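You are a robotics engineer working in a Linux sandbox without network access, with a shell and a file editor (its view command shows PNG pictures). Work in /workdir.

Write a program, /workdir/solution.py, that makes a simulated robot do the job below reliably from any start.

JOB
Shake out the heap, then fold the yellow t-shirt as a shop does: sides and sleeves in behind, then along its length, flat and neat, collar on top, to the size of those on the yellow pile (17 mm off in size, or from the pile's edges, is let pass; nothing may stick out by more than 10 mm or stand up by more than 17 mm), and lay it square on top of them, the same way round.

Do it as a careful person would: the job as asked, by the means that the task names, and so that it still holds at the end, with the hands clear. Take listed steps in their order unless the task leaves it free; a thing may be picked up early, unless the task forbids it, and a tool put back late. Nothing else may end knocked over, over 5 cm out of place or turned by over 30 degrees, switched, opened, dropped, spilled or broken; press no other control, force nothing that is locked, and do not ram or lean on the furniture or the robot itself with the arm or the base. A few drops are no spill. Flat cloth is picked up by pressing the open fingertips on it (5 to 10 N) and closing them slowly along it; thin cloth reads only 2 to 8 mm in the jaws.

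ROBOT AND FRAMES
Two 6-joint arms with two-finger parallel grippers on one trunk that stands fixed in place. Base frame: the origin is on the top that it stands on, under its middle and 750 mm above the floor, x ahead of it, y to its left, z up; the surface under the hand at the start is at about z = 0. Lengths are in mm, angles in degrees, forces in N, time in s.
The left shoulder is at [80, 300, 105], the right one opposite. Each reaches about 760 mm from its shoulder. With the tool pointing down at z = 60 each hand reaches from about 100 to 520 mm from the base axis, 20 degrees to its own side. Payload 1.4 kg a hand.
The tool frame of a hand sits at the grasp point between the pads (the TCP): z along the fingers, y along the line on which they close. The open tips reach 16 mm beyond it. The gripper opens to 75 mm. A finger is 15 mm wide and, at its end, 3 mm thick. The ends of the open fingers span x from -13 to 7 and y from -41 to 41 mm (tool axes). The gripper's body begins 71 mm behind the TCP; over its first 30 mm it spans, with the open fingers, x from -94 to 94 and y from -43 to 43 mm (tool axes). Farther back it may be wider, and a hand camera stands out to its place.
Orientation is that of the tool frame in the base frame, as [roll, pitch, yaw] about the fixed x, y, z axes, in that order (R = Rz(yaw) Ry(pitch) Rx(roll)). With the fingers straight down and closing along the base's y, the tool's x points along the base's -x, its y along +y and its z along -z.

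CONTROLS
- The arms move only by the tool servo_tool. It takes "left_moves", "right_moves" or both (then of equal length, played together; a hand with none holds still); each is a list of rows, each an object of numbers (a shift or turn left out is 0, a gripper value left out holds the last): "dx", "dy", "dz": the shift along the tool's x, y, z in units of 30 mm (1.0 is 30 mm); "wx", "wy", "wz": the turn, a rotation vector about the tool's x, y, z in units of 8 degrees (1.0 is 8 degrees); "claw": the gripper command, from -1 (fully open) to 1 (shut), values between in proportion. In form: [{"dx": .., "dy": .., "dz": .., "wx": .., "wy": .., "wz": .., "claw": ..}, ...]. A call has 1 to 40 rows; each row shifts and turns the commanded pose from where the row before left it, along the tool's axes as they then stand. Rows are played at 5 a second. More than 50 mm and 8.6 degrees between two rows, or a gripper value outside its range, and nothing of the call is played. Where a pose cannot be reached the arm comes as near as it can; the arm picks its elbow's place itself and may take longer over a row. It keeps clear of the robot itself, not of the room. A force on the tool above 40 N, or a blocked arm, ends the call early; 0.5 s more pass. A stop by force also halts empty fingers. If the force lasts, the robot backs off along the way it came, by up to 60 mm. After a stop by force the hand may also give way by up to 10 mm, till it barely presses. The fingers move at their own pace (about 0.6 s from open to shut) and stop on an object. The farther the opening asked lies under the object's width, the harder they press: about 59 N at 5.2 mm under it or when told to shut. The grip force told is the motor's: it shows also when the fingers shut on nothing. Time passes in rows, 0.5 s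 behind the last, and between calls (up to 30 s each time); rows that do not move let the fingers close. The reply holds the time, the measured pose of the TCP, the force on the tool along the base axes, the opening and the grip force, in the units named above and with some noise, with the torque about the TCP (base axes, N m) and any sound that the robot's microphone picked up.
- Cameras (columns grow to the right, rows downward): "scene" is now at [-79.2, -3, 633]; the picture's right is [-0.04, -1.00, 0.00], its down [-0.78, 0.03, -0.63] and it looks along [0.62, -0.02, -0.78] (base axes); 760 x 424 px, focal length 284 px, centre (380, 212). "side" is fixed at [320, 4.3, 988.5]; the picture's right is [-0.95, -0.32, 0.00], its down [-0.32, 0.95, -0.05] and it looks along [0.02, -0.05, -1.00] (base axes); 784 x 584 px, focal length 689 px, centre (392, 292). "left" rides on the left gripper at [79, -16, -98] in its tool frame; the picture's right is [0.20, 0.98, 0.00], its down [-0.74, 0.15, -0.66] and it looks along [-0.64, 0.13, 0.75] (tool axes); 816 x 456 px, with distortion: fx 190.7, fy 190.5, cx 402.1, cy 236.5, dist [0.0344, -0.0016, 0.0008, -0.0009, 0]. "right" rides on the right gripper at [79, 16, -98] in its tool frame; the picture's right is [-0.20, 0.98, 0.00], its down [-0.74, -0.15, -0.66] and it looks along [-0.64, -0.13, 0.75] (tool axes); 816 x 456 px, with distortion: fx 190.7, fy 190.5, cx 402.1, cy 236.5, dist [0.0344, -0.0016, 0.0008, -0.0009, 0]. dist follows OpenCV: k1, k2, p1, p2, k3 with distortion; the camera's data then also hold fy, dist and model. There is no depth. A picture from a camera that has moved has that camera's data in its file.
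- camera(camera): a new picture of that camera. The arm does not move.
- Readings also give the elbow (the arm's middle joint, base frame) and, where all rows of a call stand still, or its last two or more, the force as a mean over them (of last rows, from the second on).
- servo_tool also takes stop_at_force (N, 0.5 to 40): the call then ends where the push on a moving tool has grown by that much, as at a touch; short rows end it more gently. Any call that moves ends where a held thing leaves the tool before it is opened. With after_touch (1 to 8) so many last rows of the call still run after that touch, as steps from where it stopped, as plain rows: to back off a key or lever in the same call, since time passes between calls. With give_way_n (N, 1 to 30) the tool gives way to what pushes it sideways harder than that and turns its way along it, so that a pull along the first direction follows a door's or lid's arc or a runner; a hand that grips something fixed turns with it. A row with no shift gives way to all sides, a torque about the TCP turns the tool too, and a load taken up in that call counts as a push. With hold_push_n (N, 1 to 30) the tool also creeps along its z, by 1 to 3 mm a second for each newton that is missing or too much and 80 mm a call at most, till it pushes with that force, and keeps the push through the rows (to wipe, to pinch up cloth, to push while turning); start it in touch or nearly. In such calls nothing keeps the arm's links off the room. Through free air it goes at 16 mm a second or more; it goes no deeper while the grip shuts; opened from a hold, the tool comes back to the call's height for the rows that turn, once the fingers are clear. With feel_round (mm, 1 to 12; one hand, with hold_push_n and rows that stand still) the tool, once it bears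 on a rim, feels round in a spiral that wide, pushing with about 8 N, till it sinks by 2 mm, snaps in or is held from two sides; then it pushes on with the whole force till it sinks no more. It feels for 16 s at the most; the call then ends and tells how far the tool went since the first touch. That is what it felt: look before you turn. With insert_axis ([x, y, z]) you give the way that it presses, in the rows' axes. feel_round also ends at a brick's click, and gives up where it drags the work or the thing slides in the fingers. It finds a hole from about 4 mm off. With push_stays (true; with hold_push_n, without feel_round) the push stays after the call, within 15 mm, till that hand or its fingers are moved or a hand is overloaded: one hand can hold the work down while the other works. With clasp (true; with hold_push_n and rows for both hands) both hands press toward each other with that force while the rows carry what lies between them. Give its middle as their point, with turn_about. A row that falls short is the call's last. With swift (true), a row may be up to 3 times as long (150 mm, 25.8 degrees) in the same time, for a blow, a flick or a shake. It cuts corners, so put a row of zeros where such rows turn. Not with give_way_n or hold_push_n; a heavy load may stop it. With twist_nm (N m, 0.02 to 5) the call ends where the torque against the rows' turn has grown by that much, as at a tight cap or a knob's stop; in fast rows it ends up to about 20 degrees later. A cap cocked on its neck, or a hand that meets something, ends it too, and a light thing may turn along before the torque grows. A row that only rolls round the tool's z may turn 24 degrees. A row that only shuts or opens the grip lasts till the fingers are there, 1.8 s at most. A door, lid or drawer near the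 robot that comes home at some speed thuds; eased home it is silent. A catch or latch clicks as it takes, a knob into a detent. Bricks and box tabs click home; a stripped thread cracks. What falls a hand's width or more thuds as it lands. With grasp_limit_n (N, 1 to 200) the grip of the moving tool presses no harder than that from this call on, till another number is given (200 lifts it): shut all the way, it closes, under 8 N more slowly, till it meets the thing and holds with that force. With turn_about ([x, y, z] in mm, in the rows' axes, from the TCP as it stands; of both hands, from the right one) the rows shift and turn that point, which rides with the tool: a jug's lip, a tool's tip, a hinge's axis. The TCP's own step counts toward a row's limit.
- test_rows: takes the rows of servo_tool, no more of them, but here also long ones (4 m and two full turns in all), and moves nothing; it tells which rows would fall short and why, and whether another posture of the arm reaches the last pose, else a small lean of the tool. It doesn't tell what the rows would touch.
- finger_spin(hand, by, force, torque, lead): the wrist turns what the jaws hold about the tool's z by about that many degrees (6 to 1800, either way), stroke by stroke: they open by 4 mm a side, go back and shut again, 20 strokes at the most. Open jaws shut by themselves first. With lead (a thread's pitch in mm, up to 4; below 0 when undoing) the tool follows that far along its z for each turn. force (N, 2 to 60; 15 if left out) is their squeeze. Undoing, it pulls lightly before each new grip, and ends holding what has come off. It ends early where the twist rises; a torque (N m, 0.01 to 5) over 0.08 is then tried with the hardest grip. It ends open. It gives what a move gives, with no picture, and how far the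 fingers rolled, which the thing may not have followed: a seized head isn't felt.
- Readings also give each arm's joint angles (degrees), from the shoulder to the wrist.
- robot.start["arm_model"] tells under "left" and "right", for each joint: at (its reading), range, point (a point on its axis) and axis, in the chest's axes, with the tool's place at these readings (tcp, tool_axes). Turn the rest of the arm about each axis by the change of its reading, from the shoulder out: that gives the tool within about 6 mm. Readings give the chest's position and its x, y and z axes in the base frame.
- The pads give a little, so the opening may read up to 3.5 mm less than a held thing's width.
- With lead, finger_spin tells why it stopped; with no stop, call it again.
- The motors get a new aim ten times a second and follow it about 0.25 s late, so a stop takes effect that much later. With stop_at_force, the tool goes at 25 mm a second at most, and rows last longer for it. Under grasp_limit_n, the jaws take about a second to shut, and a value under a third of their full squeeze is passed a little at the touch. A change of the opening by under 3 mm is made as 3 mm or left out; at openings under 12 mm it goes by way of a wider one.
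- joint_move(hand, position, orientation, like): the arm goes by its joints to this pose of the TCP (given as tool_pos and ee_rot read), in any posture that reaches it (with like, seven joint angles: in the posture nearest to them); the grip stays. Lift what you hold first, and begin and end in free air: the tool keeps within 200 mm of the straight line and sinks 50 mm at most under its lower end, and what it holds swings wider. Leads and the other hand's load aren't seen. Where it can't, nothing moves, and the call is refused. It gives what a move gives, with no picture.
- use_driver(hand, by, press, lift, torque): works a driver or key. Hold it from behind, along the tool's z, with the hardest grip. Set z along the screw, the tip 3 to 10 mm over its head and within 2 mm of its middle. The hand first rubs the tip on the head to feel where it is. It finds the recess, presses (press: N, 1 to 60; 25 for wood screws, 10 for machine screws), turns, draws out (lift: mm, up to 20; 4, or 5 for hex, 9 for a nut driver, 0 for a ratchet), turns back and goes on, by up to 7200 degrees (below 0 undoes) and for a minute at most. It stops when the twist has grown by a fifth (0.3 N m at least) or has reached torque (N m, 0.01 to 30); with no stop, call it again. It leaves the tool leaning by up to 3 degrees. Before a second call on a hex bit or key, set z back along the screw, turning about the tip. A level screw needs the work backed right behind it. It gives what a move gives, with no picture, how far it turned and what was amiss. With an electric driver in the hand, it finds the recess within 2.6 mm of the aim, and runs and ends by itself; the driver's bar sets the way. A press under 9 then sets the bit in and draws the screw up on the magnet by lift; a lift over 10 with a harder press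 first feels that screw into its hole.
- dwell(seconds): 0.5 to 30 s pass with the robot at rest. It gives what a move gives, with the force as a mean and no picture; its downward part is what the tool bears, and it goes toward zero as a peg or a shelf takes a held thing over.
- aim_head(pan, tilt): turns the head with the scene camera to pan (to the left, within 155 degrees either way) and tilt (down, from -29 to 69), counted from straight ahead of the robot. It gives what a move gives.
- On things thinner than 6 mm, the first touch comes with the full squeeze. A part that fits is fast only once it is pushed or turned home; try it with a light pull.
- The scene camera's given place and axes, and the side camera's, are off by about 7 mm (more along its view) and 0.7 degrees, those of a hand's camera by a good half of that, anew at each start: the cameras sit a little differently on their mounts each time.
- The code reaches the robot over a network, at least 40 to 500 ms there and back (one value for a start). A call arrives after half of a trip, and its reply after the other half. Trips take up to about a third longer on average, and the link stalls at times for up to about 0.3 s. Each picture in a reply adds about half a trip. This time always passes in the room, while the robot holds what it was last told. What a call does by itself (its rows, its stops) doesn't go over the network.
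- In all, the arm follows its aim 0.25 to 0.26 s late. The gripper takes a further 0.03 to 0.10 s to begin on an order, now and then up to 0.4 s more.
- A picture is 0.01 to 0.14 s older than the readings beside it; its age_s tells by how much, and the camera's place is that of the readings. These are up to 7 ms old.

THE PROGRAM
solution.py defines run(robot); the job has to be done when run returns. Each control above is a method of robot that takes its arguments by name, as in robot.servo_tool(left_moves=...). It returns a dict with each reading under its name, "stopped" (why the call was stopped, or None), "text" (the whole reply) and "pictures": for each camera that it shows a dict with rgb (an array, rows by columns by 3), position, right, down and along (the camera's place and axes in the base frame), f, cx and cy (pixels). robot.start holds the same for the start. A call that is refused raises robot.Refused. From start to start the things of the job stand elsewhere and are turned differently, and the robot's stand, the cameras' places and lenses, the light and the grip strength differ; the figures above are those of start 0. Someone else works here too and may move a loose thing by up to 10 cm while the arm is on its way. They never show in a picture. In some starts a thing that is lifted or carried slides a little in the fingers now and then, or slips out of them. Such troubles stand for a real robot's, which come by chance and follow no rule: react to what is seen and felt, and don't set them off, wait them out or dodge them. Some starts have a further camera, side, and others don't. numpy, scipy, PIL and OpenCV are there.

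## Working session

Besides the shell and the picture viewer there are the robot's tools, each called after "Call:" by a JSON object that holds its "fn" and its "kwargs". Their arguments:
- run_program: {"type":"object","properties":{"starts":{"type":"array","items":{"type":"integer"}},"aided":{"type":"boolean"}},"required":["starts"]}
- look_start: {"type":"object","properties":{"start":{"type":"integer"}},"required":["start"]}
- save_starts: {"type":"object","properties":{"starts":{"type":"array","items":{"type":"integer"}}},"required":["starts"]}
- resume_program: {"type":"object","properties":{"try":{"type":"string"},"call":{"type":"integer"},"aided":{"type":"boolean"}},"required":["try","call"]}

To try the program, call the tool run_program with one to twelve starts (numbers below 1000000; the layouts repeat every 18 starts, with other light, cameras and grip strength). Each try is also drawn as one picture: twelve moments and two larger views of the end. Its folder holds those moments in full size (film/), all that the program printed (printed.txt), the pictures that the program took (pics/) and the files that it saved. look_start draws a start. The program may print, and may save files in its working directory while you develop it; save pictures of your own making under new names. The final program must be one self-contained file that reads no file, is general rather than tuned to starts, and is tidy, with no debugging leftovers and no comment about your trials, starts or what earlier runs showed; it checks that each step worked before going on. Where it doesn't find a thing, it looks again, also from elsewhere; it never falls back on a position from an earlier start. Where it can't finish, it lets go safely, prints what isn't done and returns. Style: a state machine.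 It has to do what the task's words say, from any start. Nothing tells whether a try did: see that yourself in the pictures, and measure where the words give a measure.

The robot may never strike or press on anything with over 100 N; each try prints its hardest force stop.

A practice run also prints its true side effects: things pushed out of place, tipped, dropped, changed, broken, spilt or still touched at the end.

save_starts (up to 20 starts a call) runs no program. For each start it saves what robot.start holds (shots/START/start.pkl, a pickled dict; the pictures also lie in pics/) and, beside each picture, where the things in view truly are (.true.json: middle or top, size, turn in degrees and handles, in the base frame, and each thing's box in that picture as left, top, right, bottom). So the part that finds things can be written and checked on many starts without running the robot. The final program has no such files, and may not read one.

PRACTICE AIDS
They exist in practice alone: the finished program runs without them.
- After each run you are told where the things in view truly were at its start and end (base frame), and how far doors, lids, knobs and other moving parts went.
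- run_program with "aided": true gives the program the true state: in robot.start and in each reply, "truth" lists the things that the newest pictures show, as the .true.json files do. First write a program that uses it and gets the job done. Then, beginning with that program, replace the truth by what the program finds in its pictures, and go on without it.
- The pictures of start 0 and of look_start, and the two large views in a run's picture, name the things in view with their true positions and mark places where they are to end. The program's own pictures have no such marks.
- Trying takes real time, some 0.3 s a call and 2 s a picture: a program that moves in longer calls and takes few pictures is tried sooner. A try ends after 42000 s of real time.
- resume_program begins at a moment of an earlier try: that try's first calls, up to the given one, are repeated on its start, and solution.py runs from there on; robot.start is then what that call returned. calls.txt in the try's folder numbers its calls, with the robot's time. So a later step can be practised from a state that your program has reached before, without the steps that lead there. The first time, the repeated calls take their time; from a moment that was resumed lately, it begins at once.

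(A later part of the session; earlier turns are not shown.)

View /workdir/v/a.png

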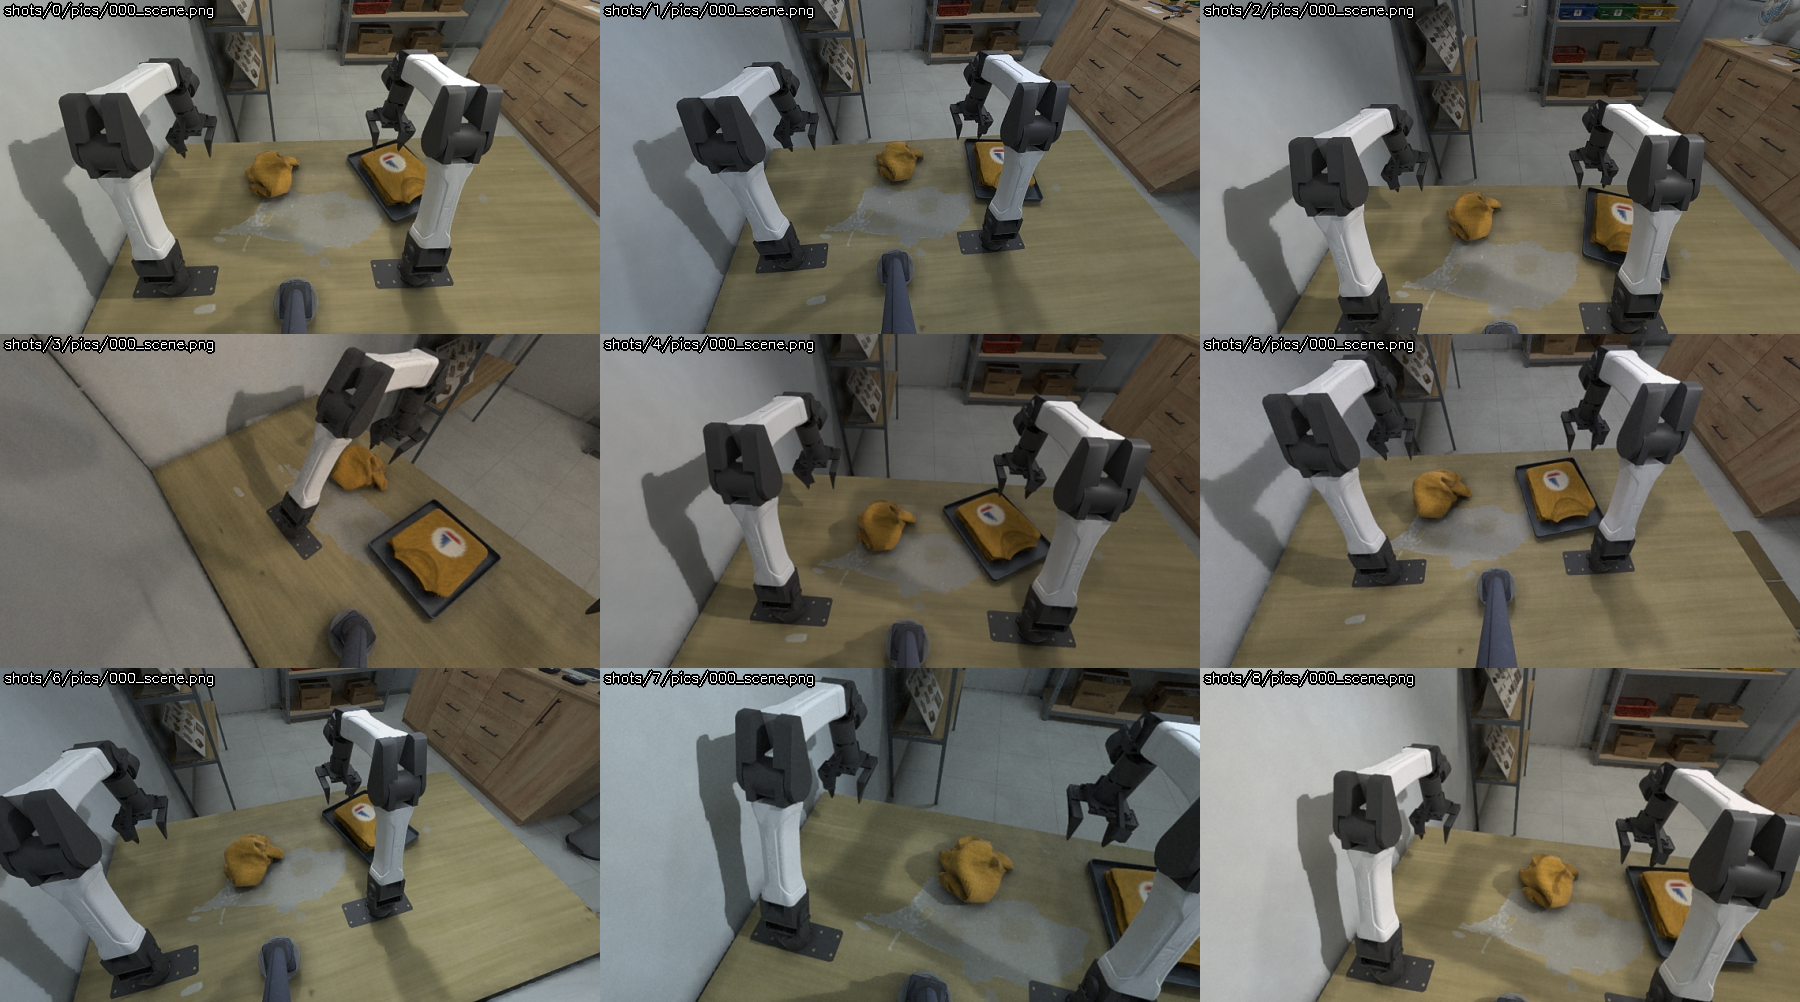

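View /workdir/v/b.png

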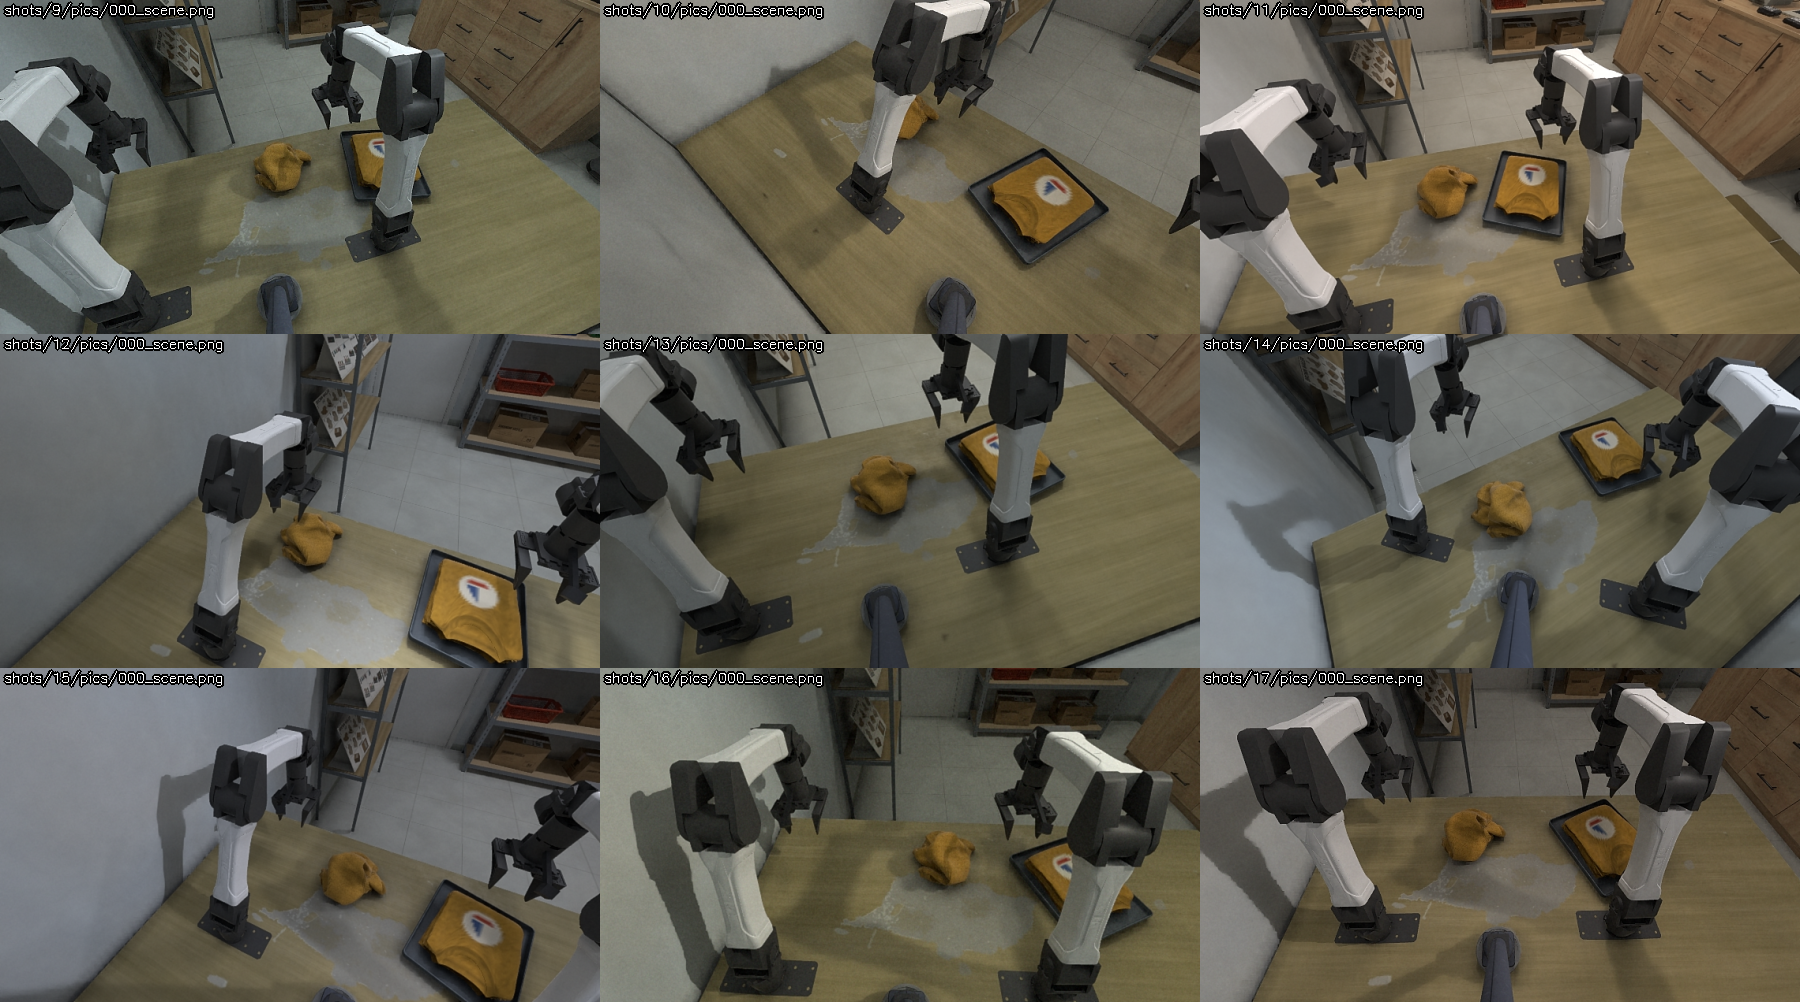

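View /workdir/v/c.png

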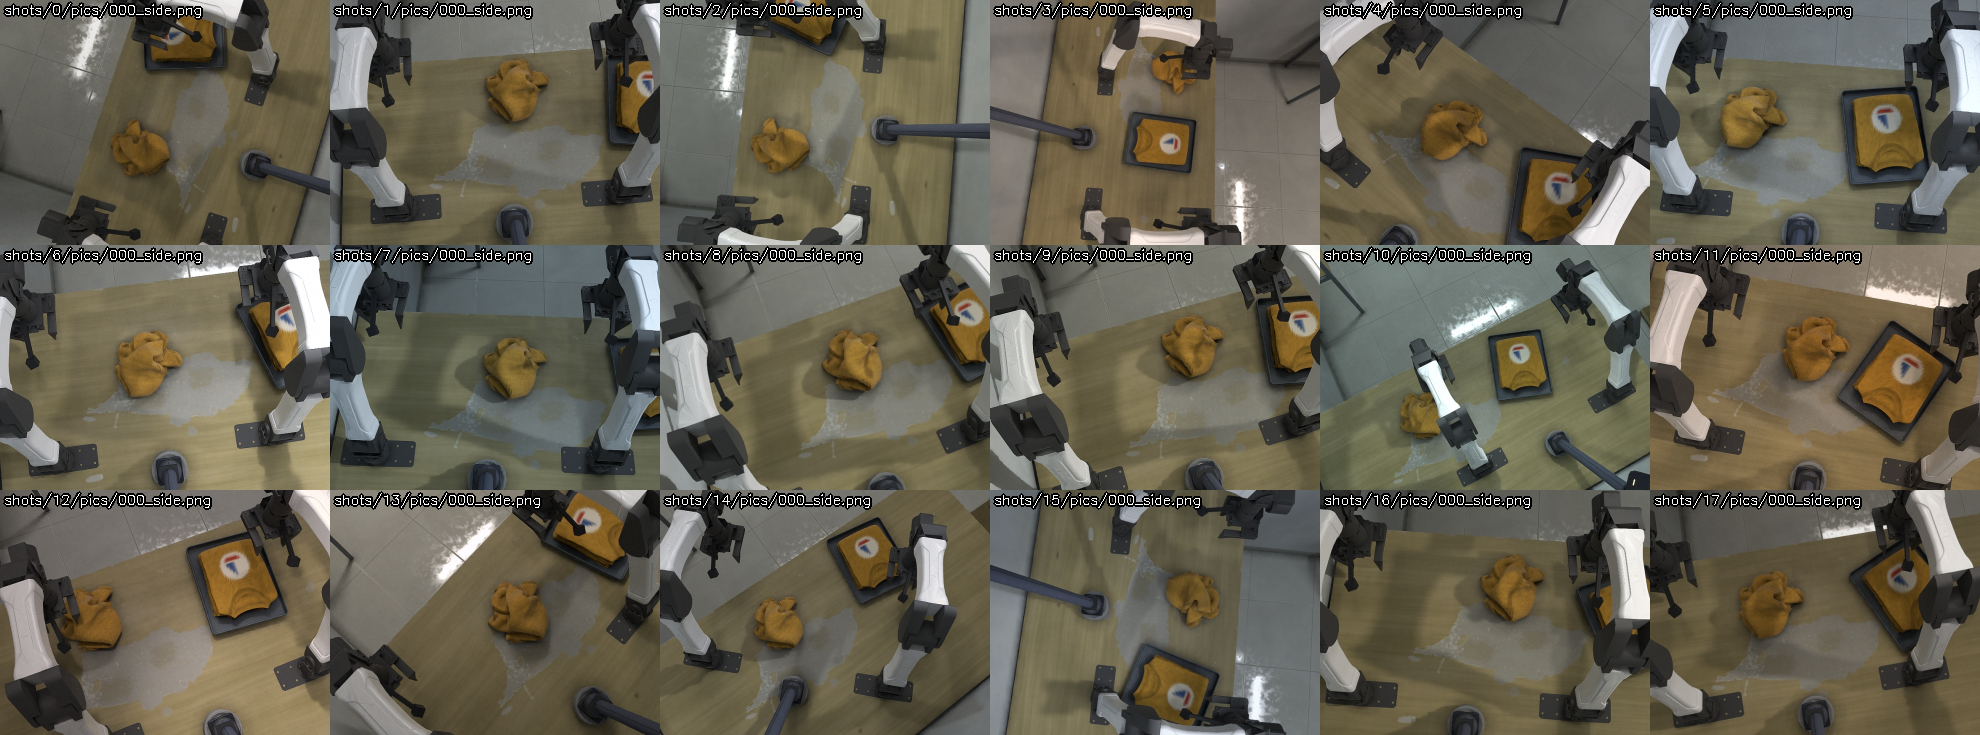

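Call:
{"fn": "save_starts", "kwargs": {"starts": [18,19,20,21,22,23,24,25,26,27,28,29,30,31,32,33,34,35]}}

```text
shots/18: start.pkl, pics/000_scene.true.json, pics/000_right.true.json, pics/000_left.true.json, pics/000_side.true.json
shots/19: start.pkl, pics/000_scene.true.json, pics/000_right.true.json, pics/000_left.true.json, pics/000_side.true.json
shots/20: start.pkl, pics/000_scene.true.json, pics/000_right.true.json, pics/000_left.true.json, pics/000_side.true.json
shots/21: start.pkl, pics/000_scene.true.json, pics/000_right.true.json, pics/000_left.true.json, pics/000_side.true.json
shots/22: start.pkl, pics/000_scene.true.json, pics/000_right.true.json, pics/000_left.true.json, pics/000_side.true.json
shots/23: start.pkl, pics/000_scene.true.json, pics/000_right.true.json, pics/000_left.true.json, pics/000_side.true.json
shots/24: start.pkl, pics/000_scene.true.json, pics/000_right.true.json, pics/000_left.true.json, pics/000_side.true.json
shots/25: start.pkl, pics/000_scene.true.json, pics/000_right.true.json, pics/000_left.true.json, pics/000_side.true.json
shots/26: start.pkl, pics/000_scene.true.json, pics/000_right.true.json, pics/000_left.true.json, pics/000_side.true.json
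shots/27: start.pkl, pics/000_scene.true.json, pics/000_right.true.json, pics/000_left.true.json, pics/000_side.true.json
shots/28: start.pkl, pics/000_scene.true.json, pics/000_right.true.json, pics/000_left.true.json, pics/000_side.true.json
shots/29: start.pkl, pics/000_scene.true.json, pics/000_right.true.json, pics/000_left.true.json, pics/000_side.true.json
shots/30: start.pkl, pics/000_scene.true.json, pics/000_right.true.json, pics/000_left.true.json, pics/000_side.true.json
shots/31: start.pkl, pics/000_scene.true.json, pics/000_right.true.json, pics/000_left.true.json, pics/000_side.true.json
shots/32: start.pkl, pics/000_scene.true.json, pics/000_right.true.json, pics/000_left.true.json, pics/000_side.true.json
shots/33: start.pkl, pics/000_scene.true.json, pics/000_right.true.json, pics/000_left.true.json, pics/000_side.true.json
shots/34: start.pkl, pics/000_scene.true.json, pics/000_right.true.json, pics/000_left.true.json, pics/000_side.true.json
shots/35: start.pkl, pics/000_scene.true.json, pics/000_right.true.json, pics/000_left.true.json, pics/000_side.true.json
```

```bash
cd /workdir; which gcc g++ cc clang tcc rustc go; python3 --version; python3 -c "import numba" ; python3 -c "import matplotlib"; lscpu | grep -E "Model name|Flags" | cut -c1-300; df -h /workdir; python3 -c "
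import pickle,json
for s in range(18,36):
    d=pickle.load(open(f'shots/{s}/start.pkl','rb'))
    t=json.load(open(f'shots/{s}/pics/000_scene.true.json'))['things']
    print(s, list(d['pictures']), d['pictures']['scene']['f'],d['pictures']['left']['f'], d['left_tool_pos'], d['right_tool_pos'], t[0]['centre'], t[1]['centre'], t[1].get('yaw'))
import cv2
a=cv2.imread('shots/5/pics/000_side.png')[180:480,430:700]; b=cv2.imread('shots/11/pics/000_side.png')[150:450,290:560]; 
c=cv2.imread('shots/3/pics/000_scene.png')[150:420,420:690]
import numpy as np
cv2.imwrite('v/a.png',np.hstack([cv2.resize(x,(630,700),interpolation=cv2.INTER_CUBIC) for x in (a,b,c)]))
"
```

```text
Python 3.13.15
Filesystem      Size  Used Avail Use% Mounted on
/dev/vda        252G  1.6G   80G   2% /
18 ['scene', 'right', 'left', 'side'] 349.8 190.7 [396.3, 297.1, 113.3] [398.0, -296.9, 119.7] [381.0, 74.0, 33.0] [365.0, -352.0, 35.0] 111.0
19 ['scene', 'right', 'left', 'side'] 352.4 190.7 [396.3, 296.8, 113.9] [397.6, -296.9, 121.3] [381.0, -38.0, 33.0] [323.0, -430.0, 35.0] 84.0
20 ['scene', 'right', 'left', 'side'] 336.9 190.7 [394.4, 297.0, 114.4] [397.4, -297.4, 121.0] [352.0, 95.0, 33.0] [308.0, -399.0, 35.0] 72.0
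21 ['scene', 'right', 'left', 'side'] 295.8 190.7 [396.2, 296.9, 112.3] [398.5, -296.8, 119.5] [360.0, 333.0, 33.0] [322.0, 1.0, 35.0] 86.0
22 ['scene', 'right', 'left', 'side'] 330.5 190.7 [396.1, 296.6, 113.6] [398.1, -296.9, 120.5] [324.0, 96.0, 33.0] [344.0, -266.0, 35.0] 119.0
23 ['scene', 'right', 'left', 'side'] 336.5 190.7 [398.0, 296.8, 114.2] [397.7, -297.2, 121.1] [311.0, 181.0, 33.0] [294.0, -223.0, 35.0] 99.0
24 ['scene', 'right', 'left', 'side'] 269.1 190.7 [396.8, 297.1, 113.9] [397.5, -296.7, 121.3] [304.0, 33.0, 33.0] [347.0, -409.0, 35.0] 109.0
25 ['scene', 'right', 'left', 'side'] 255.3 190.7 [398.1, 297.3, 113.8] [398.0, -297.2, 121.1] [318.0, -63.0, 33.0] [293.0, -483.0, 35.0] 95.0
26 ['scene', 'right', 'left', 'side'] 279.5 190.7 [397.3, 297.5, 113.5] [397.8, -297.1, 120.5] [366.0, -66.0, 33.0] [338.0, -446.0, 35.0] 96.0
27 ['scene', 'right', 'left', 'side'] 321.2 190.7 [398.3, 296.7, 132.2] [399.3, -298.0, 128.1] [366.0, -91.0, 33.0] [294.0, -420.0, 35.0] 78.0
28 ['scene', 'right', 'left', 'side'] 286.3 190.7 [396.5, 296.9, 104.6] [398.3, -297.2, 121.9] [346.0, 422.0, 33.0] [351.0, -31.0, 35.0] 71.0
29 ['scene', 'right', 'left', 'side'] 261.2 190.7 [398.4, 296.9, 115.4] [398.3, -297.3, 119.2] [364.0, 56.0, 33.0] [317.0, -203.0, 35.0] 65.0
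30 ['scene', 'right', 'left', 'side'] 293.6 190.7 [397.5, 297.3, 113.7] [397.7, -297.1, 121.0] [409.0, 231.0, 33.0] [370.0, -207.0, 35.0] 85.0
31 ['scene', 'right', 'left', 'side'] 253.7 190.7 [398.3, 296.7, 113.6] [397.7, -297.1, 120.9] [319.0, -73.0, 33.0] [309.0, -438.0, 35.0] 102.0
32 ['scene', 'right', 'left', 'side'] 330.6 190.7 [398.9, 297.0, 101.3] [397.7, -300.6, 103.4] [216.0, 92.0, 33.0] [516.0, -195.0, 35.0] 126.0
33 ['scene', 'right', 'left', 'side'] 253.9 190.7 [397.5, 296.9, 113.3] [397.6, -297.2, 120.0] [335.0, 71.0, 33.0] [286.0, -261.0, 35.0] 74.0
34 ['scene', 'right', 'left', 'side'] 332.4 190.7 [397.5, 296.8, 113.7] [398.0, -296.6, 120.9] [390.0, -102.0, 33.0] [321.0, -454.0, 35.0] 114.0
35 ['scene', 'right', 'left', 'side'] 299.1 190.7 [394.4, 296.7, 113.5] [398.3, -297.4, 119.6] [327.0, 85.0, 33.0] [299.0, -328.0, 35.0] 115.0which: no gcc in (/usr/local/sbin:/usr/local/bin:/usr/sbin:/usr/bin:/sbin:/bin)
which: no g++ in (/usr/local/sbin:/usr/local/bin:/usr/sbin:/usr/bin:/sbin:/bin)
which: no cc in (/usr/local/sbin:/usr/local/bin:/usr/sbin:/usr/bin:/sbin:/bin)
which: no clang in (/usr/local/sbin:/usr/local/bin:/usr/sbin:/usr/bin:/sbin:/bin)
which: no tcc in (/usr/local/sbin:/usr/local/bin:/usr/sbin:/usr/bin:/sbin:/bin)
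which: no rustc in (/usr/local/sbin:/usr/local/bin:/usr/sbin:/usr/bin:/sbin:/bin)
which: no go in (/usr/local/sbin:/usr/local/bin:/usr/sbin:/usr/bin:/sbin:/bin)
Traceback (most recent call last):
  File "<string>", line 1, in <module>
    import numba
ModuleNotFoundError: No module named 'numba'
Traceback (most recent call last):
  File "<string>", line 1, in <module>
    import matplotlib
ModuleNotFoundError: No module named 'matplotlib'
bash: lscpu: command not found
```

View /workdir/v/a.png

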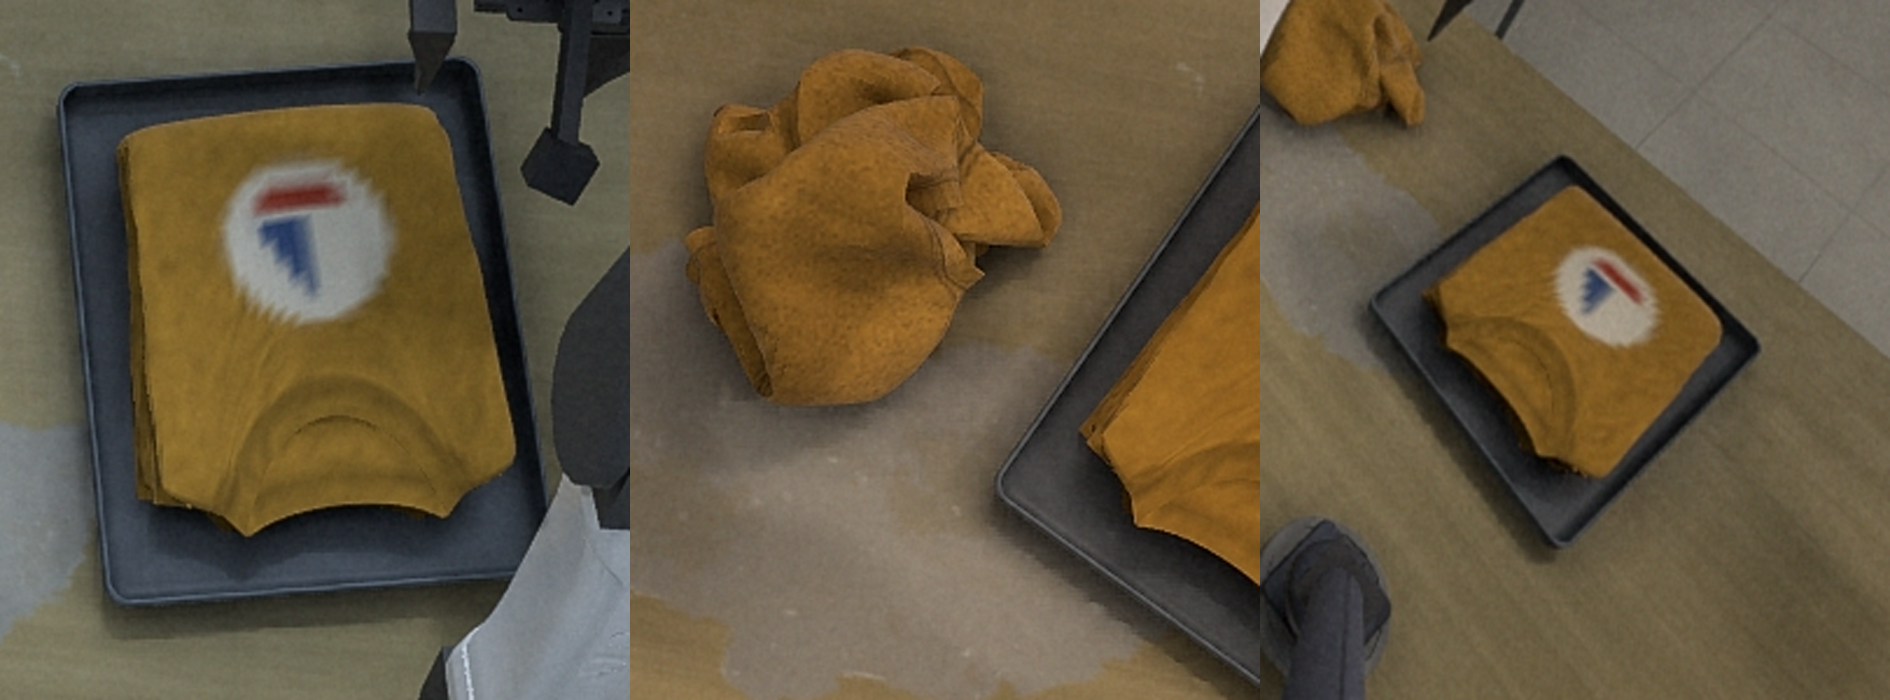

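```bash
cd /workdir; cat > kin.py <<'EOF'
import numpy as np
from scipy.spatial.transform import Rotation as Rot

SIDE = {"left": 1.0, "right": -1.0}
UPPER, FORE, FORE_BEND, WRIST, HAND, HAND_OFF = 264.0, 252.2, 13.78, 74.0, 166.3, 44.0
LIMITS = np.array([[-148, 148], [-88, 118], [2, 175], [-88, 88], [-88, 88], [-118, 118]], float)

def base_of(hand):
    return np.array([60.0, 300.0 * SIDE[hand], 105.0])

def ik(hand, p, R):
    """Joint angles (pan, shoulder, elbow, wrist pitch, wrist yaw, roll) and the margin to the limits."""
    w = np.asarray(p, float) - HAND * R[:, 2] - HAND_OFF * R[:, 0] - base_of(hand)
    pan = np.arctan2(w[1], w[0])
    out = np.array([np.cos(pan), np.sin(pan), 0.0]); lat = np.array([-np.sin(pan), np.cos(pan), 0.0])
    z = R[:, 2]
    yaw = np.arcsin(np.clip(z @ lat, -1, 1))
    phi = np.arctan2(z @ out, z[2])
    if phi < -np.pi / 2: phi += 2 * np.pi
    r = np.hypot(w[0], w[1]) - 20.0 - WRIST * np.sin(phi); h = w[2] - WRIST * np.cos(phi)
    d = np.hypot(r, h)
    c = (d * d - UPPER ** 2 - FORE ** 2) / (2 * UPPER * FORE)
    bend = np.arccos(np.clip(c, -1, 1))
    sh = np.arctan2(r, h) - np.arctan2(FORE * np.sin(bend), UPPER + FORE * np.cos(bend))
    el = np.degrees(bend) + FORE_BEND
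    x0 = np.cos(phi) * out - np.sin(phi) * np.array([0, 0, 1.0])
    roll = np.arctan2(np.cross(x0, R[:, 0]) @ z, x0 @ R[:, 0])
    q = np.array([np.degrees(pan), np.degrees(sh), el, np.degrees(phi - sh) - el, np.degrees(yaw), np.degrees(roll)])
    margin = min((q - LIMITS[:, 0]).min(), (LIMITS[:, 1] - q).min(), (UPPER + FORE - d) / 2.0)
    return q, margin

def tool(az, tilt, roll=0.0):
    """Tool orientation: fingers lean by tilt from straight down toward azimuth az, then rolled about their axis."""
    return (Rot.from_euler("z", az, degrees=True) * Rot.from_euler("y", 180 - tilt, degrees=True) * Rot.from_euler("z", roll, degrees=True)).as_matrix()

def rpy(a):
    return Rot.from_euler("xyz", a, degrees=True).as_matrix()
EOF
python3 -c "
from kin import *
print(ik('left',[396.4, 297.0, 113.1],rpy([-179.9, -1.5, -180.0])))
print(ik('right',[398.3, -297.0, 119.5],rpy([179.8, -1.6, -179.9])))
print(tool(0,0))
for z in (5,60,150,300,450,550,650):
  for tilt in (0,15,30,45,60,75,90,110):
    ok=[r for r in range(0,800,5) if ik('left',[60+r,300,z],tool(0,tilt))[1]>2]
    print(z,tilt,(ok[0],ok[-1]) if ok else None,end=' | ')
  print()
"
cat > dev.py <<'EOF'
import numpy as np, time, pickle, os
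from scipy.spatial.transform import Rotation as Rot, Slerp
from kin import *
np.set_printoptions(precision=1, suppress=True, linewidth=200)
HANDS=("left","right")
class Dev:
    def __init__(s, robot):
        s.r=robot; s.last=robot.start; s.t0=time.time()
        s.cmd={h:s.meas(h) for h in HANDS}
        s.claw={h:(-1.0 if s.last[h+"_finger_gap"]>40 else 1.0) for h in HANDS}
    def meas(s,h): return np.array(s.last[h+"_tool_pos"],float), rpy(s.last[h+"_ee_rot"])
    def log(s,tag=""):
        L=s.last
        print(f"[{time.time()-s.t0:6.0f}s t={L['t']}] {tag} stopped={L['stopped']}")
        for h in HANDS:
            p,R=s.meas(h)
            print("   ",h[0],p,"err",p-s.cmd[h][0],"rot",np.degrees(Rot.from_matrix(R@s.cmd[h][1].T).as_rotvec()),"F",L[h+"_wrist_force"],"gap",L[h+"_finger_gap"],L[h+"_grip_force"])
        for t in s.truth():
            if t['name']=='yellow t-shirt': print("    ",{k:t[k] for k in t if k in('centre','own_corners','lies_open','neck','top_z')})
    def truth(s):
        t=s.last.get('truth') or []
        return t.get('things',[]) if isinstance(t,dict) else t
    def rows(s,h,poses):
        p0,R0=s.cmd[h]; out=[]
        for p,R,c in poses:
            d=R0.T@(p-p0)/30; w=np.degrees(Rot.from_matrix(R0.T@R).as_rotvec())/8
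            out.append(dict(dx=float(d[0]),dy=float(d[1]),dz=float(d[2]),wx=float(w[0]),wy=float(w[1]),wz=float(w[2]),claw=float(c)))
            p0,R0=p,R
        s.cmd[h]=(p0,R0); s.claw[h]=poses[-1][2]
        return out
    def play(s,paths,tag="",**kw):
        n=len(next(iter(paths.values())))
        for i in range(0,n,40):
            s.last=s.r.servo_tool(**{h+"_moves":s.rows(h,P[i:i+40]) for h,P in paths.items()},**kw)
            if s.last['stopped']: break
        s.log(tag); return s.last
    def go(s,*segs,step=40,turn=8,tag="",**kw):
        """each seg: dict(left=(p,R,claw), right=..., n=rows)"""
        hs=[h for h in HANDS if any(h in g for g in segs)]
        cur={h:(s.cmd[h][0],s.cmd[h][1],s.claw[h]) for h in hs}; paths={h:[] for h in hs}
        for g in segs:
            tgt={}
            for h in hs:
                t=list(g.get(h,()))+[None]*3
                tgt[h]=tuple(cur[h][i] if t[i] is None else (np.array(t[i],float) if i<2 else t[i]) for i in range(3))
            n=g.get('n') or max(1,*[int(np.ceil(max(np.linalg.norm(tgt[h][0]-cur[h][0])/step,np.degrees(Rot.from_matrix(cur[h][1].T@tgt[h][1]).magnitude())/turn))) for h in hs])
            for h in hs:
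                rv=Rot.from_matrix(cur[h][1].T@tgt[h][1]).as_rotvec()
                for k in range(1,n+1):
                    f=k/n; P=(cur[h][0]+f*(tgt[h][0]-cur[h][0]),cur[h][1]@Rot.from_rotvec(rv*f).as_matrix(),cur[h][2]+f*(tgt[h][2]-cur[h][2]))
                    q,m=ik(h,P[0],P[1])
                    if m<0: print("!! limit",h,P[0],q,m)
                    paths[h].append(P)
            cur=tgt
        return s.play(paths,tag,**kw)
    def cam(s,name):
        s.last=s.r.camera(camera=name); return s.last['pictures'][name]
EOF
cat > solution.py <<'EOF'
import sys, os
print(os.getcwd(), os.listdir('.'))
sys.path.insert(0,'/workdir')
from dev import *
def run(robot):
    d=Dev(robot); d.log("start")
    print(robot.start['truth'])
    d.go(dict(left=([396,297,60],tool(0,0))),tag="down")
    print(d.last['text']); print(list(d.last['pictures']))
    d.go(dict(left=(),n=1),tag="zero")
    d.go(dict(left=(),n=1),tag="zero")
    d.go(dict(left=([380,200,160],tool(-20,20)),right=([250,-450,250],tool(-40,45))),dict(left=([370,65,150],tool(-35,15))),tag="over")
    d.go(dict(left=([370,65,55],tool(-35,0))),dict(left=(None,None,1),n=4),dict(n=2),tag="grab")
    d.cam('side')
    d.go(dict(left=([370,65,150],tool(-35,15))),dict(left=([370,20,560],tool(-45,85))),tag="lift")
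    d.cam('side'); d.cam('scene'); d.log()
EOF
```

```text
(array([-0.40353363, 25.7413678 , 75.91078646, 79.8471045 , -0.11056071,
       -0.4033961 ]), np.float64(8.152895501301103))
(array([ 0.37084004, 26.39767092, 73.51633751, 81.68502866,  0.20756004,
        0.27073622]), np.float64(6.314971343312266))
[[-1.0000000e+00  0.0000000e+00  1.2246468e-16]
 [ 0.0000000e+00  1.0000000e+00  0.0000000e+00]
 [-1.2246468e-16  0.0000000e+00 -1.0000000e+00]]
5 0 (0, 465) | 5 15 (10, 530) | 5 30 (65, 595) | 5 45 (135, 660) | 5 60 (280, 710) | 5 75 (335, 750) | 5 90 (530, 765) | 5 110 (675, 750) | 
60 0 (10, 440) | 60 15 (25, 510) | 60 30 (50, 575) | 60 45 (110, 645) | 60 60 (180, 705) | 60 75 (315, 745) | 60 90 (450, 770) | 60 110 (655, 765) | 
150 0 (125, 325) | 150 15 (80, 455) | 150 30 (60, 530) | 150 45 (90, 605) | 150 60 (125, 675) | 150 75 (195, 730) | 150 90 (290, 760) | 150 110 (585, 770) | 
300 0 None | 300 15 None | 300 30 (285, 305) | 300 45 (125, 480) | 300 60 (125, 575) | 300 75 (150, 655) | 300 90 (170, 710) | 300 110 (215, 745) | 
450 0 None | 450 15 None | 450 30 None | 450 45 None | 450 60 None | 450 75 (150, 485) | 450 90 (170, 590) | 450 110 (175, 670) | 
550 0 None | 550 15 None | 550 30 None | 550 45 None | 550 60 None | 550 75 None | 550 90 (170, 410) | 550 110 (175, 575) | 
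650 0 None | 650 15 None | 650 30 None | 650 45 None | 650 60 None | 650 75 None | 650 90 None | 650 110 (175, 350) | 
```

Call:
{"fn": "run_program", "kwargs": {"starts": [0], "aided": true}}

```text
start 0: the program crashed; ended at 14 s after 9 calls; force stops 0; side effects: rs tee is still touched; picture: runs/003_start0/film.png
truly, at the start (base frame, mm): yellow t-shirt middle [381.0, 74.0, 33.0], its own corners (two of the hem, then the upper outer ends) [[393.0, 96.0, 1.0], [394.0, 44.0, 2.0], [430.0, -3.0, 1.0], [323.0, 112.0, 1.0]], the middle of its top edge [388.0, 49.0, 69.0], 18% lying open; folded yellow t-shirt middle [365.0, -352.0, 35.0], turned 111.0 degrees; folded yellow t-shirt middle [362.0, -348.0, 14.0], turned 109.0 degrees; stock tray middle [364.0, -349.0, 11.0], turned 110.0 degrees
truly, at the end (base frame, mm): yellow t-shirt middle [392.0, 4.0, 373.0], its own corners (two of the hem, then the upper outer ends) [[434.0, -6.0, 198.0], [411.0, -68.0, 264.0], [394.0, -48.0, 401.0], [373.0, -31.0, 283.0]], the middle of its top edge [375.0, 26.0, 481.0], 11% lying open; folded yellow t-shirt middle [365.0, -352.0, 35.0], turned 111.0 degrees; folded yellow t-shirt middle [362.0, -348.0, 14.0], turned 109.0 degrees; stock tray middle [364.0, -349.0, 11.0], turned 110.0 degrees
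1] rot [0. 0. 0.] F [-0.1, 0.2, 0.0] gap 75.0 0.0
     {'centre': [381.0, 74.0, 33.0], 'top_z': 106.0, 'own_corners': [[393.0, 96.0, 1.0], [394.0, 44.0, 2.0], [430.0, -3.0, 1.0], [323.0, 112.0, 1.0]], 'lies_open': 0.18, 'neck': [388.0, 49.0, 69.0]}
[     4s t=5.7] over stopped=None
    l [368.5  66.1 148.5] err [-1.5  1.1 -1.5] rot [ 0.  -0.1  0. ] F [-4.6, 4.0, -2.4] gap 75.0 0.1
    r [ 247.6 -449.4  252.3] err [-2.4  0.6  2.3] rot [-0.3  0.3 -0.2] F [0.6, -1.0, 0.0] gap 75.0 0.1
     {'centre': [381.0, 74.0, 33.0], 'top_z': 106.0, 'own_corners': [[393.0, 96.0, 1.0], [394.0, 44.0, 2.0], [430.0, -3.0, 1.0], [323.0, 112.0, 1.0]], 'lies_open': 0.18, 'neck': [388.0, 49.0, 69.0]}
[    43s t=10.2] grab stopped=None
    l [369.7  66.   54.5] err [-0.3  1.  -0.5] rot [-0.  -0.4  0. ] F [0.8, -0.1, 0.9] gap 8.5 44.6
    r [ 247.6 -449.4  252.2] err [-2.4  0.6  2.2] rot [-0.2  0.3 -0.2] F [0.2, -0.9, -0.5] gap 75.0 0.0
     {'centre': [381.0, 72.0, 26.0], 'top_z': 84.0, 'own_corners': [[392.0, 97.0, 1.0], [393.0, 44.0, 1.0], [428.0, -6.0, 1.0], [323.0, 113.0, 1.0]], 'lies_open': 0.17, 'neck': [397.0, 44.0, 60.0]}
!! limit left [370.   32.3 448.2] [-39.6  21.4  13.8  79.   -3.1   0. ] -0.35905701720975003
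!! limit left [370.   28.2 485.5] [-39.8  19.7  13.8  74.3  -3.6   0.2] -4.979330039778972
!! limit left [370.   24.1 522.7] [-40.   18.3  13.8  69.3  -4.2   0.3] -9.577130009548057
!! limit left [370.  20. 560.] [-40.3  17.4  13.8  63.9  -4.7   0.4] -14.20685199762795
[    80s t=13.4] lift stopped=None
    l [372.9  35.4 446.1] err [   2.9   15.4 -113.9] rot [12.2 15.   2.8] F [-0.6, 0.4, -1.0] gap 8.5 44.1
    r [ 247.6 -449.4  252.2] err [-2.4  0.6  2.2] rot [-0.2  0.3 -0.2] F [-0.6, 0.9, 0.8] gap 75.0 0.1
     {'centre': [392.0, 5.0, 373.0], 'top_z': 509.0, 'own_corners': [[432.0, 2.0, 198.0], [411.0, -64.0, 262.0], [394.0, -46.0, 400.0], [376.0, -29.0, 283.0]], 'lies_open': 0.1, 'neck': [375.0, 26.0, 481.0]}
Traceback (most recent call last):
  File "solution.py", line 16, in run
    d.cam('side'); d.cam('scene'); d.log()
                                   ~~~~~^^
  File "/workdir/dev.py", line 14, in log
    print(f"[{time.time()-s.t0:6.0f}s t={L['t']}] {tag} stopped={L['stopped']}")
                                         ~^^^^^
KeyError: 't'
```

```bash
cd /workdir; ls -R runs/003_start0 | head -60; cat runs/003_start0/printed.txt | cut -c1-400 | head -70; cat runs/003_start0/calls.txt | cut -c1-200
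```

```text
runs/003_start0:
calls.txt
film
film.png
pics
printed.txt
solution.py

runs/003_start0/film:
00_0s.png
01_0s.png
02_6s.png
03_6s.png
04_6s.png
05_13s.png
06_13s.png
07_14s.png
08_14s.png
09_14s.png
10_14s.png
11_14s.png

runs/003_start0/pics:
000_left.json
000_left.png
000_right.json
000_right.png
000_scene.json
000_scene.png
000_side.json
000_side.png
007_side.json
007_side.png
010_side.json
010_side.png
011_scene.json
011_scene.png
/workdir/runs/003_start0 ['.link', 'solution.py', 'printed.txt', 'pics']
[     0s t=0.0] start stopped=None
    l [396.4 297.  113.1] err [0. 0. 0.] rot [0. 0. 0.] F [0.3, -0.1, 0.2] gap 75.0 0.0
    r [ 398.3 -297.   119.5] err [0. 0. 0.] rot [0. 0. 0.] F [0.0, 0.7, -0.2] gap 75.0 0.2
     {'centre': [381.0, 74.0, 33.0], 'top_z': 106.0, 'own_corners': [[393.0, 96.0, 1.0], [394.0, 44.0, 2.0], [430.0, -3.0, 1.0], [323.0, 112.0, 1.0]], 'lies_open': 0.18, 'neck': [388.0, 49.0, 69.0]}
[{'name': 'yellow t-shirt', 'centre': [381.0, 74.0, 33.0], 'corners': [[281.0, 60.0, 38.0], [436.0, -22.0, 3.0], [488.0, 85.0, 2.0], [403.0, 170.0, 3.0]], 'top_z': 106.0, 'own_corners': [[393.0, 96.0, 1.0], [394.0, 44.0, 2.0], [430.0, -3.0, 1.0], [323.0, 112.0, 1.0]], 'lies_open': 0.18, 'neck': [388.0, 49.0, 69.0]}, {'name': 'folded yellow t-shirt', 'centre': [365.0, -352.0, 35.0], 'size': [189.0,
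[     1s t=1.0] down stopped=None
    l [396.7 297.4  59.8] err [ 0.7  0.4 -0.2] rot [-0.2  0.2  0. ] F [2.8, -0.7, 1.4] gap 75.0 0.0
    r [ 398.4 -296.8  119.4] err [ 0.1  0.2 -0.1] rot [0. 0. 0.] F [-0.4, 0.7, 0.8] gap 75.0 0.1
     {'centre': [381.0, 74.0, 33.0], 'top_z': 106.0, 'own_corners': [[393.0, 96.0, 1.0], [394.0, 44.0, 2.0], [430.0, -3.0, 1.0], [323.0, 112.0, 1.0]], 'lies_open': 0.18, 'neck': [388.0, 49.0, 69.0]}
t: 1.0
left_tool_pos: [396.7, 297.4, 59.8]
left_ee_rot: [-179.8, -0.2, -180.0]
left_wrist_force: [2.8, -0.7, 1.4]
left_torque: [0.03, 0.04, -0.02]
left_finger_gap: 75.0
left_grip_force: 0.0
left_joint angles: [0.3, 25.4, 0.0, 88.3, 66.5, 89.8, 0.3]
left_elbow: [193.1, 298.7, 343.8]
right_tool_pos: [398.4, -296.8, 119.4]
right_ee_rot: [179.8, -1.6, -179.9]
right_wrist_force: [-0.4, 0.7, 0.8]
right_torque: [0.01, 0.0, 0.04]
right_finger_gap: 75.0
right_grip_force: 0.1
right_joint angles: [0.4, 26.4, 0.0, 73.4, 81.7, 89.8, 0.3]
right_elbow: [196.9, -298.9, 340.9]
left joints allow a turn about the tool's z of: [120.0, -120.0]
chest position: [-0.1, 0.1, 105.0]
chest axes: [[1.0, 0.0, 0.0], [0.0, 1.0, 0.0], [0.0, 0.0, 1.0]]
head pan, tilt: [-2.1, 51.3]
[]
[     1s t=1.9] zero stopped=None
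    l [396.6 297.3  59.8] err [ 0.6  0.3 -0.2] rot [-0.2  0.3  0. ] F [2.5, -0.1, -0.2] gap 75.0 0.0
    r [ 398.4 -296.7  119.4] err [ 0.1  0.3 -0.1] rot [0. 0. 0.] F [-0.4, -0.1, 0.5] gap 75.0 0.0
     {'centre': [381.0, 74.0, 33.0], 'top_z': 106.0, 'own_corners': [[393.0, 96.0, 1.0], [394.0, 44.0, 2.0], [430.0, -3.0, 1.0], [323.0, 112.0, 1.0]], 'lies_open': 0.18, 'neck': [388.0, 49.0, 69.0]}
[     2s t=2.7] zero stopped=None
    l [396.6 297.3  59.8] err [ 0.6  0.3 -0.2] rot [-0.2  0.3  0. ] F [1.7, -0.5, -0.4] gap 75.0 0.1
    r [ 398.4 -296.8  119.4] err [ 0.1  0.2 -0.1] rot [0. 0. 0.] F [-0.1, 0.2, 0.0] gap 75.0 0.0
     {'centre': [381.0, 74.0, 33.0], 'top_z': 106.0, 'own_corners': [[393.0, 96.0, 1.0], [394.0, 44.0, 2.0], [430.0, -3.0, 1.0], [323.0, 112.0, 1.0]], 'lies_open': 0.18, 'neck': [388.0, 49.0, 69.0]}
[     4s t=5.7] over stopped=None
    l [368.5  66.1 148.5] err [-1.5  1.1 -1.5] rot [ 0.  -0.1  0. ] F [-4.6, 4.0, -2.4] gap 75.0 0.1
    r [ 247.6 -449.4  252.3] err [-2.4  0.6  2.3] rot [-0.3  0.3 -0.2] F [0.6, -1.0, 0.0] gap 75.0 0.1
     {'centre': [381.0, 74.0, 33.0], 'top_z': 106.0, 'own_corners': [[393.0, 96.0, 1.0], [394.0, 44.0, 2.0], [430.0, -3.0, 1.0], [323.0, 112.0, 1.0]], 'lies_open': 0.18, 'neck': [388.0, 49.0, 69.0]}
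[    43s t=10.2] grab stopped=None
    l [369.7  66.   54.5] err [-0.3  1.  -0.5] rot [-0.  -0.4  0. ] F [0.8, -0.1, 0.9] gap 8.5 44.6
    r [ 247.6 -449.4  252.2] err [-2.4  0.6  2.2] rot [-0.2  0.3 -0.2] F [0.2, -0.9, -0.5] gap 75.0 0.0
     {'centre': [381.0, 72.0, 26.0], 'top_z': 84.0, 'own_corners': [[392.0, 97.0, 1.0], [393.0, 44.0, 1.0], [428.0, -6.0, 1.0], [323.0, 113.0, 1.0]], 'lies_open': 0.17, 'neck': [397.0, 44.0, 60.0]}
!! limit left [370.   32.3 448.2] [-39.6  21.4  13.8  79.   -3.1   0. ] -0.35905701720975003
!! limit left [370.   28.2 485.5] [-39.8  19.7  13.8  74.3  -3.6   0.2] -4.979330039778972
!! limit left [370.   24.1 522.7] [-40.   18.3  13.8  69.3  -4.2   0.3] -9.577130009548057
!! limit left [370.  20. 560.] [-40.3  17.4  13.8  63.9  -4.7   0.4] -14.20685199762795
[    80s t=13.4] lift stopped=None
    l [372.9  35.4 446.1] err [   2.9   15.4 -113.9] rot [12.2 15.   2.8] F [-0.6, 0.4, -1.0] gap 8.5 44.1
    r [ 247.6 -449.4  252.2] err [-2.4  0.6  2.2] rot [-0.2  0.3 -0.2] F [-0.6, 0.9, 0.8] gap 75.0 0.1
     {'centre': [392.0, 5.0, 373.0], 'top_z': 509.0, 'own_corners': [[432.0, 2.0, 198.0], [411.0, -64.0, 262.0], [394.0, -46.0, 400.0], [376.0, -29.0, 283.0]], 'lies_open': 0.1, 'neck': [375.0, 26.0, 481.0]}
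Traceback (most recent call last):
  File "solution.py", line 16, in run
    d.cam('side'); d.cam('scene'); d.log()
                                   ~~~~~^^
  File "/workdir/dev.py", line 14, in log
    print(f"[{time.time()-s.t0:6.0f}s t={L['t']}] {tag} stopped={L['stopped']}")
                                         ~^^^^^
KeyError: 't'
1 1.0 s servo_tool
2 1.9 s servo_tool
3 2.7 s servo_tool
4 5.7 s servo_tool
5 10.2 s servo_tool
6 10.3 s camera
7 13.4 s servo_tool
8 13.6 s camera
9 13.8 s camera
```

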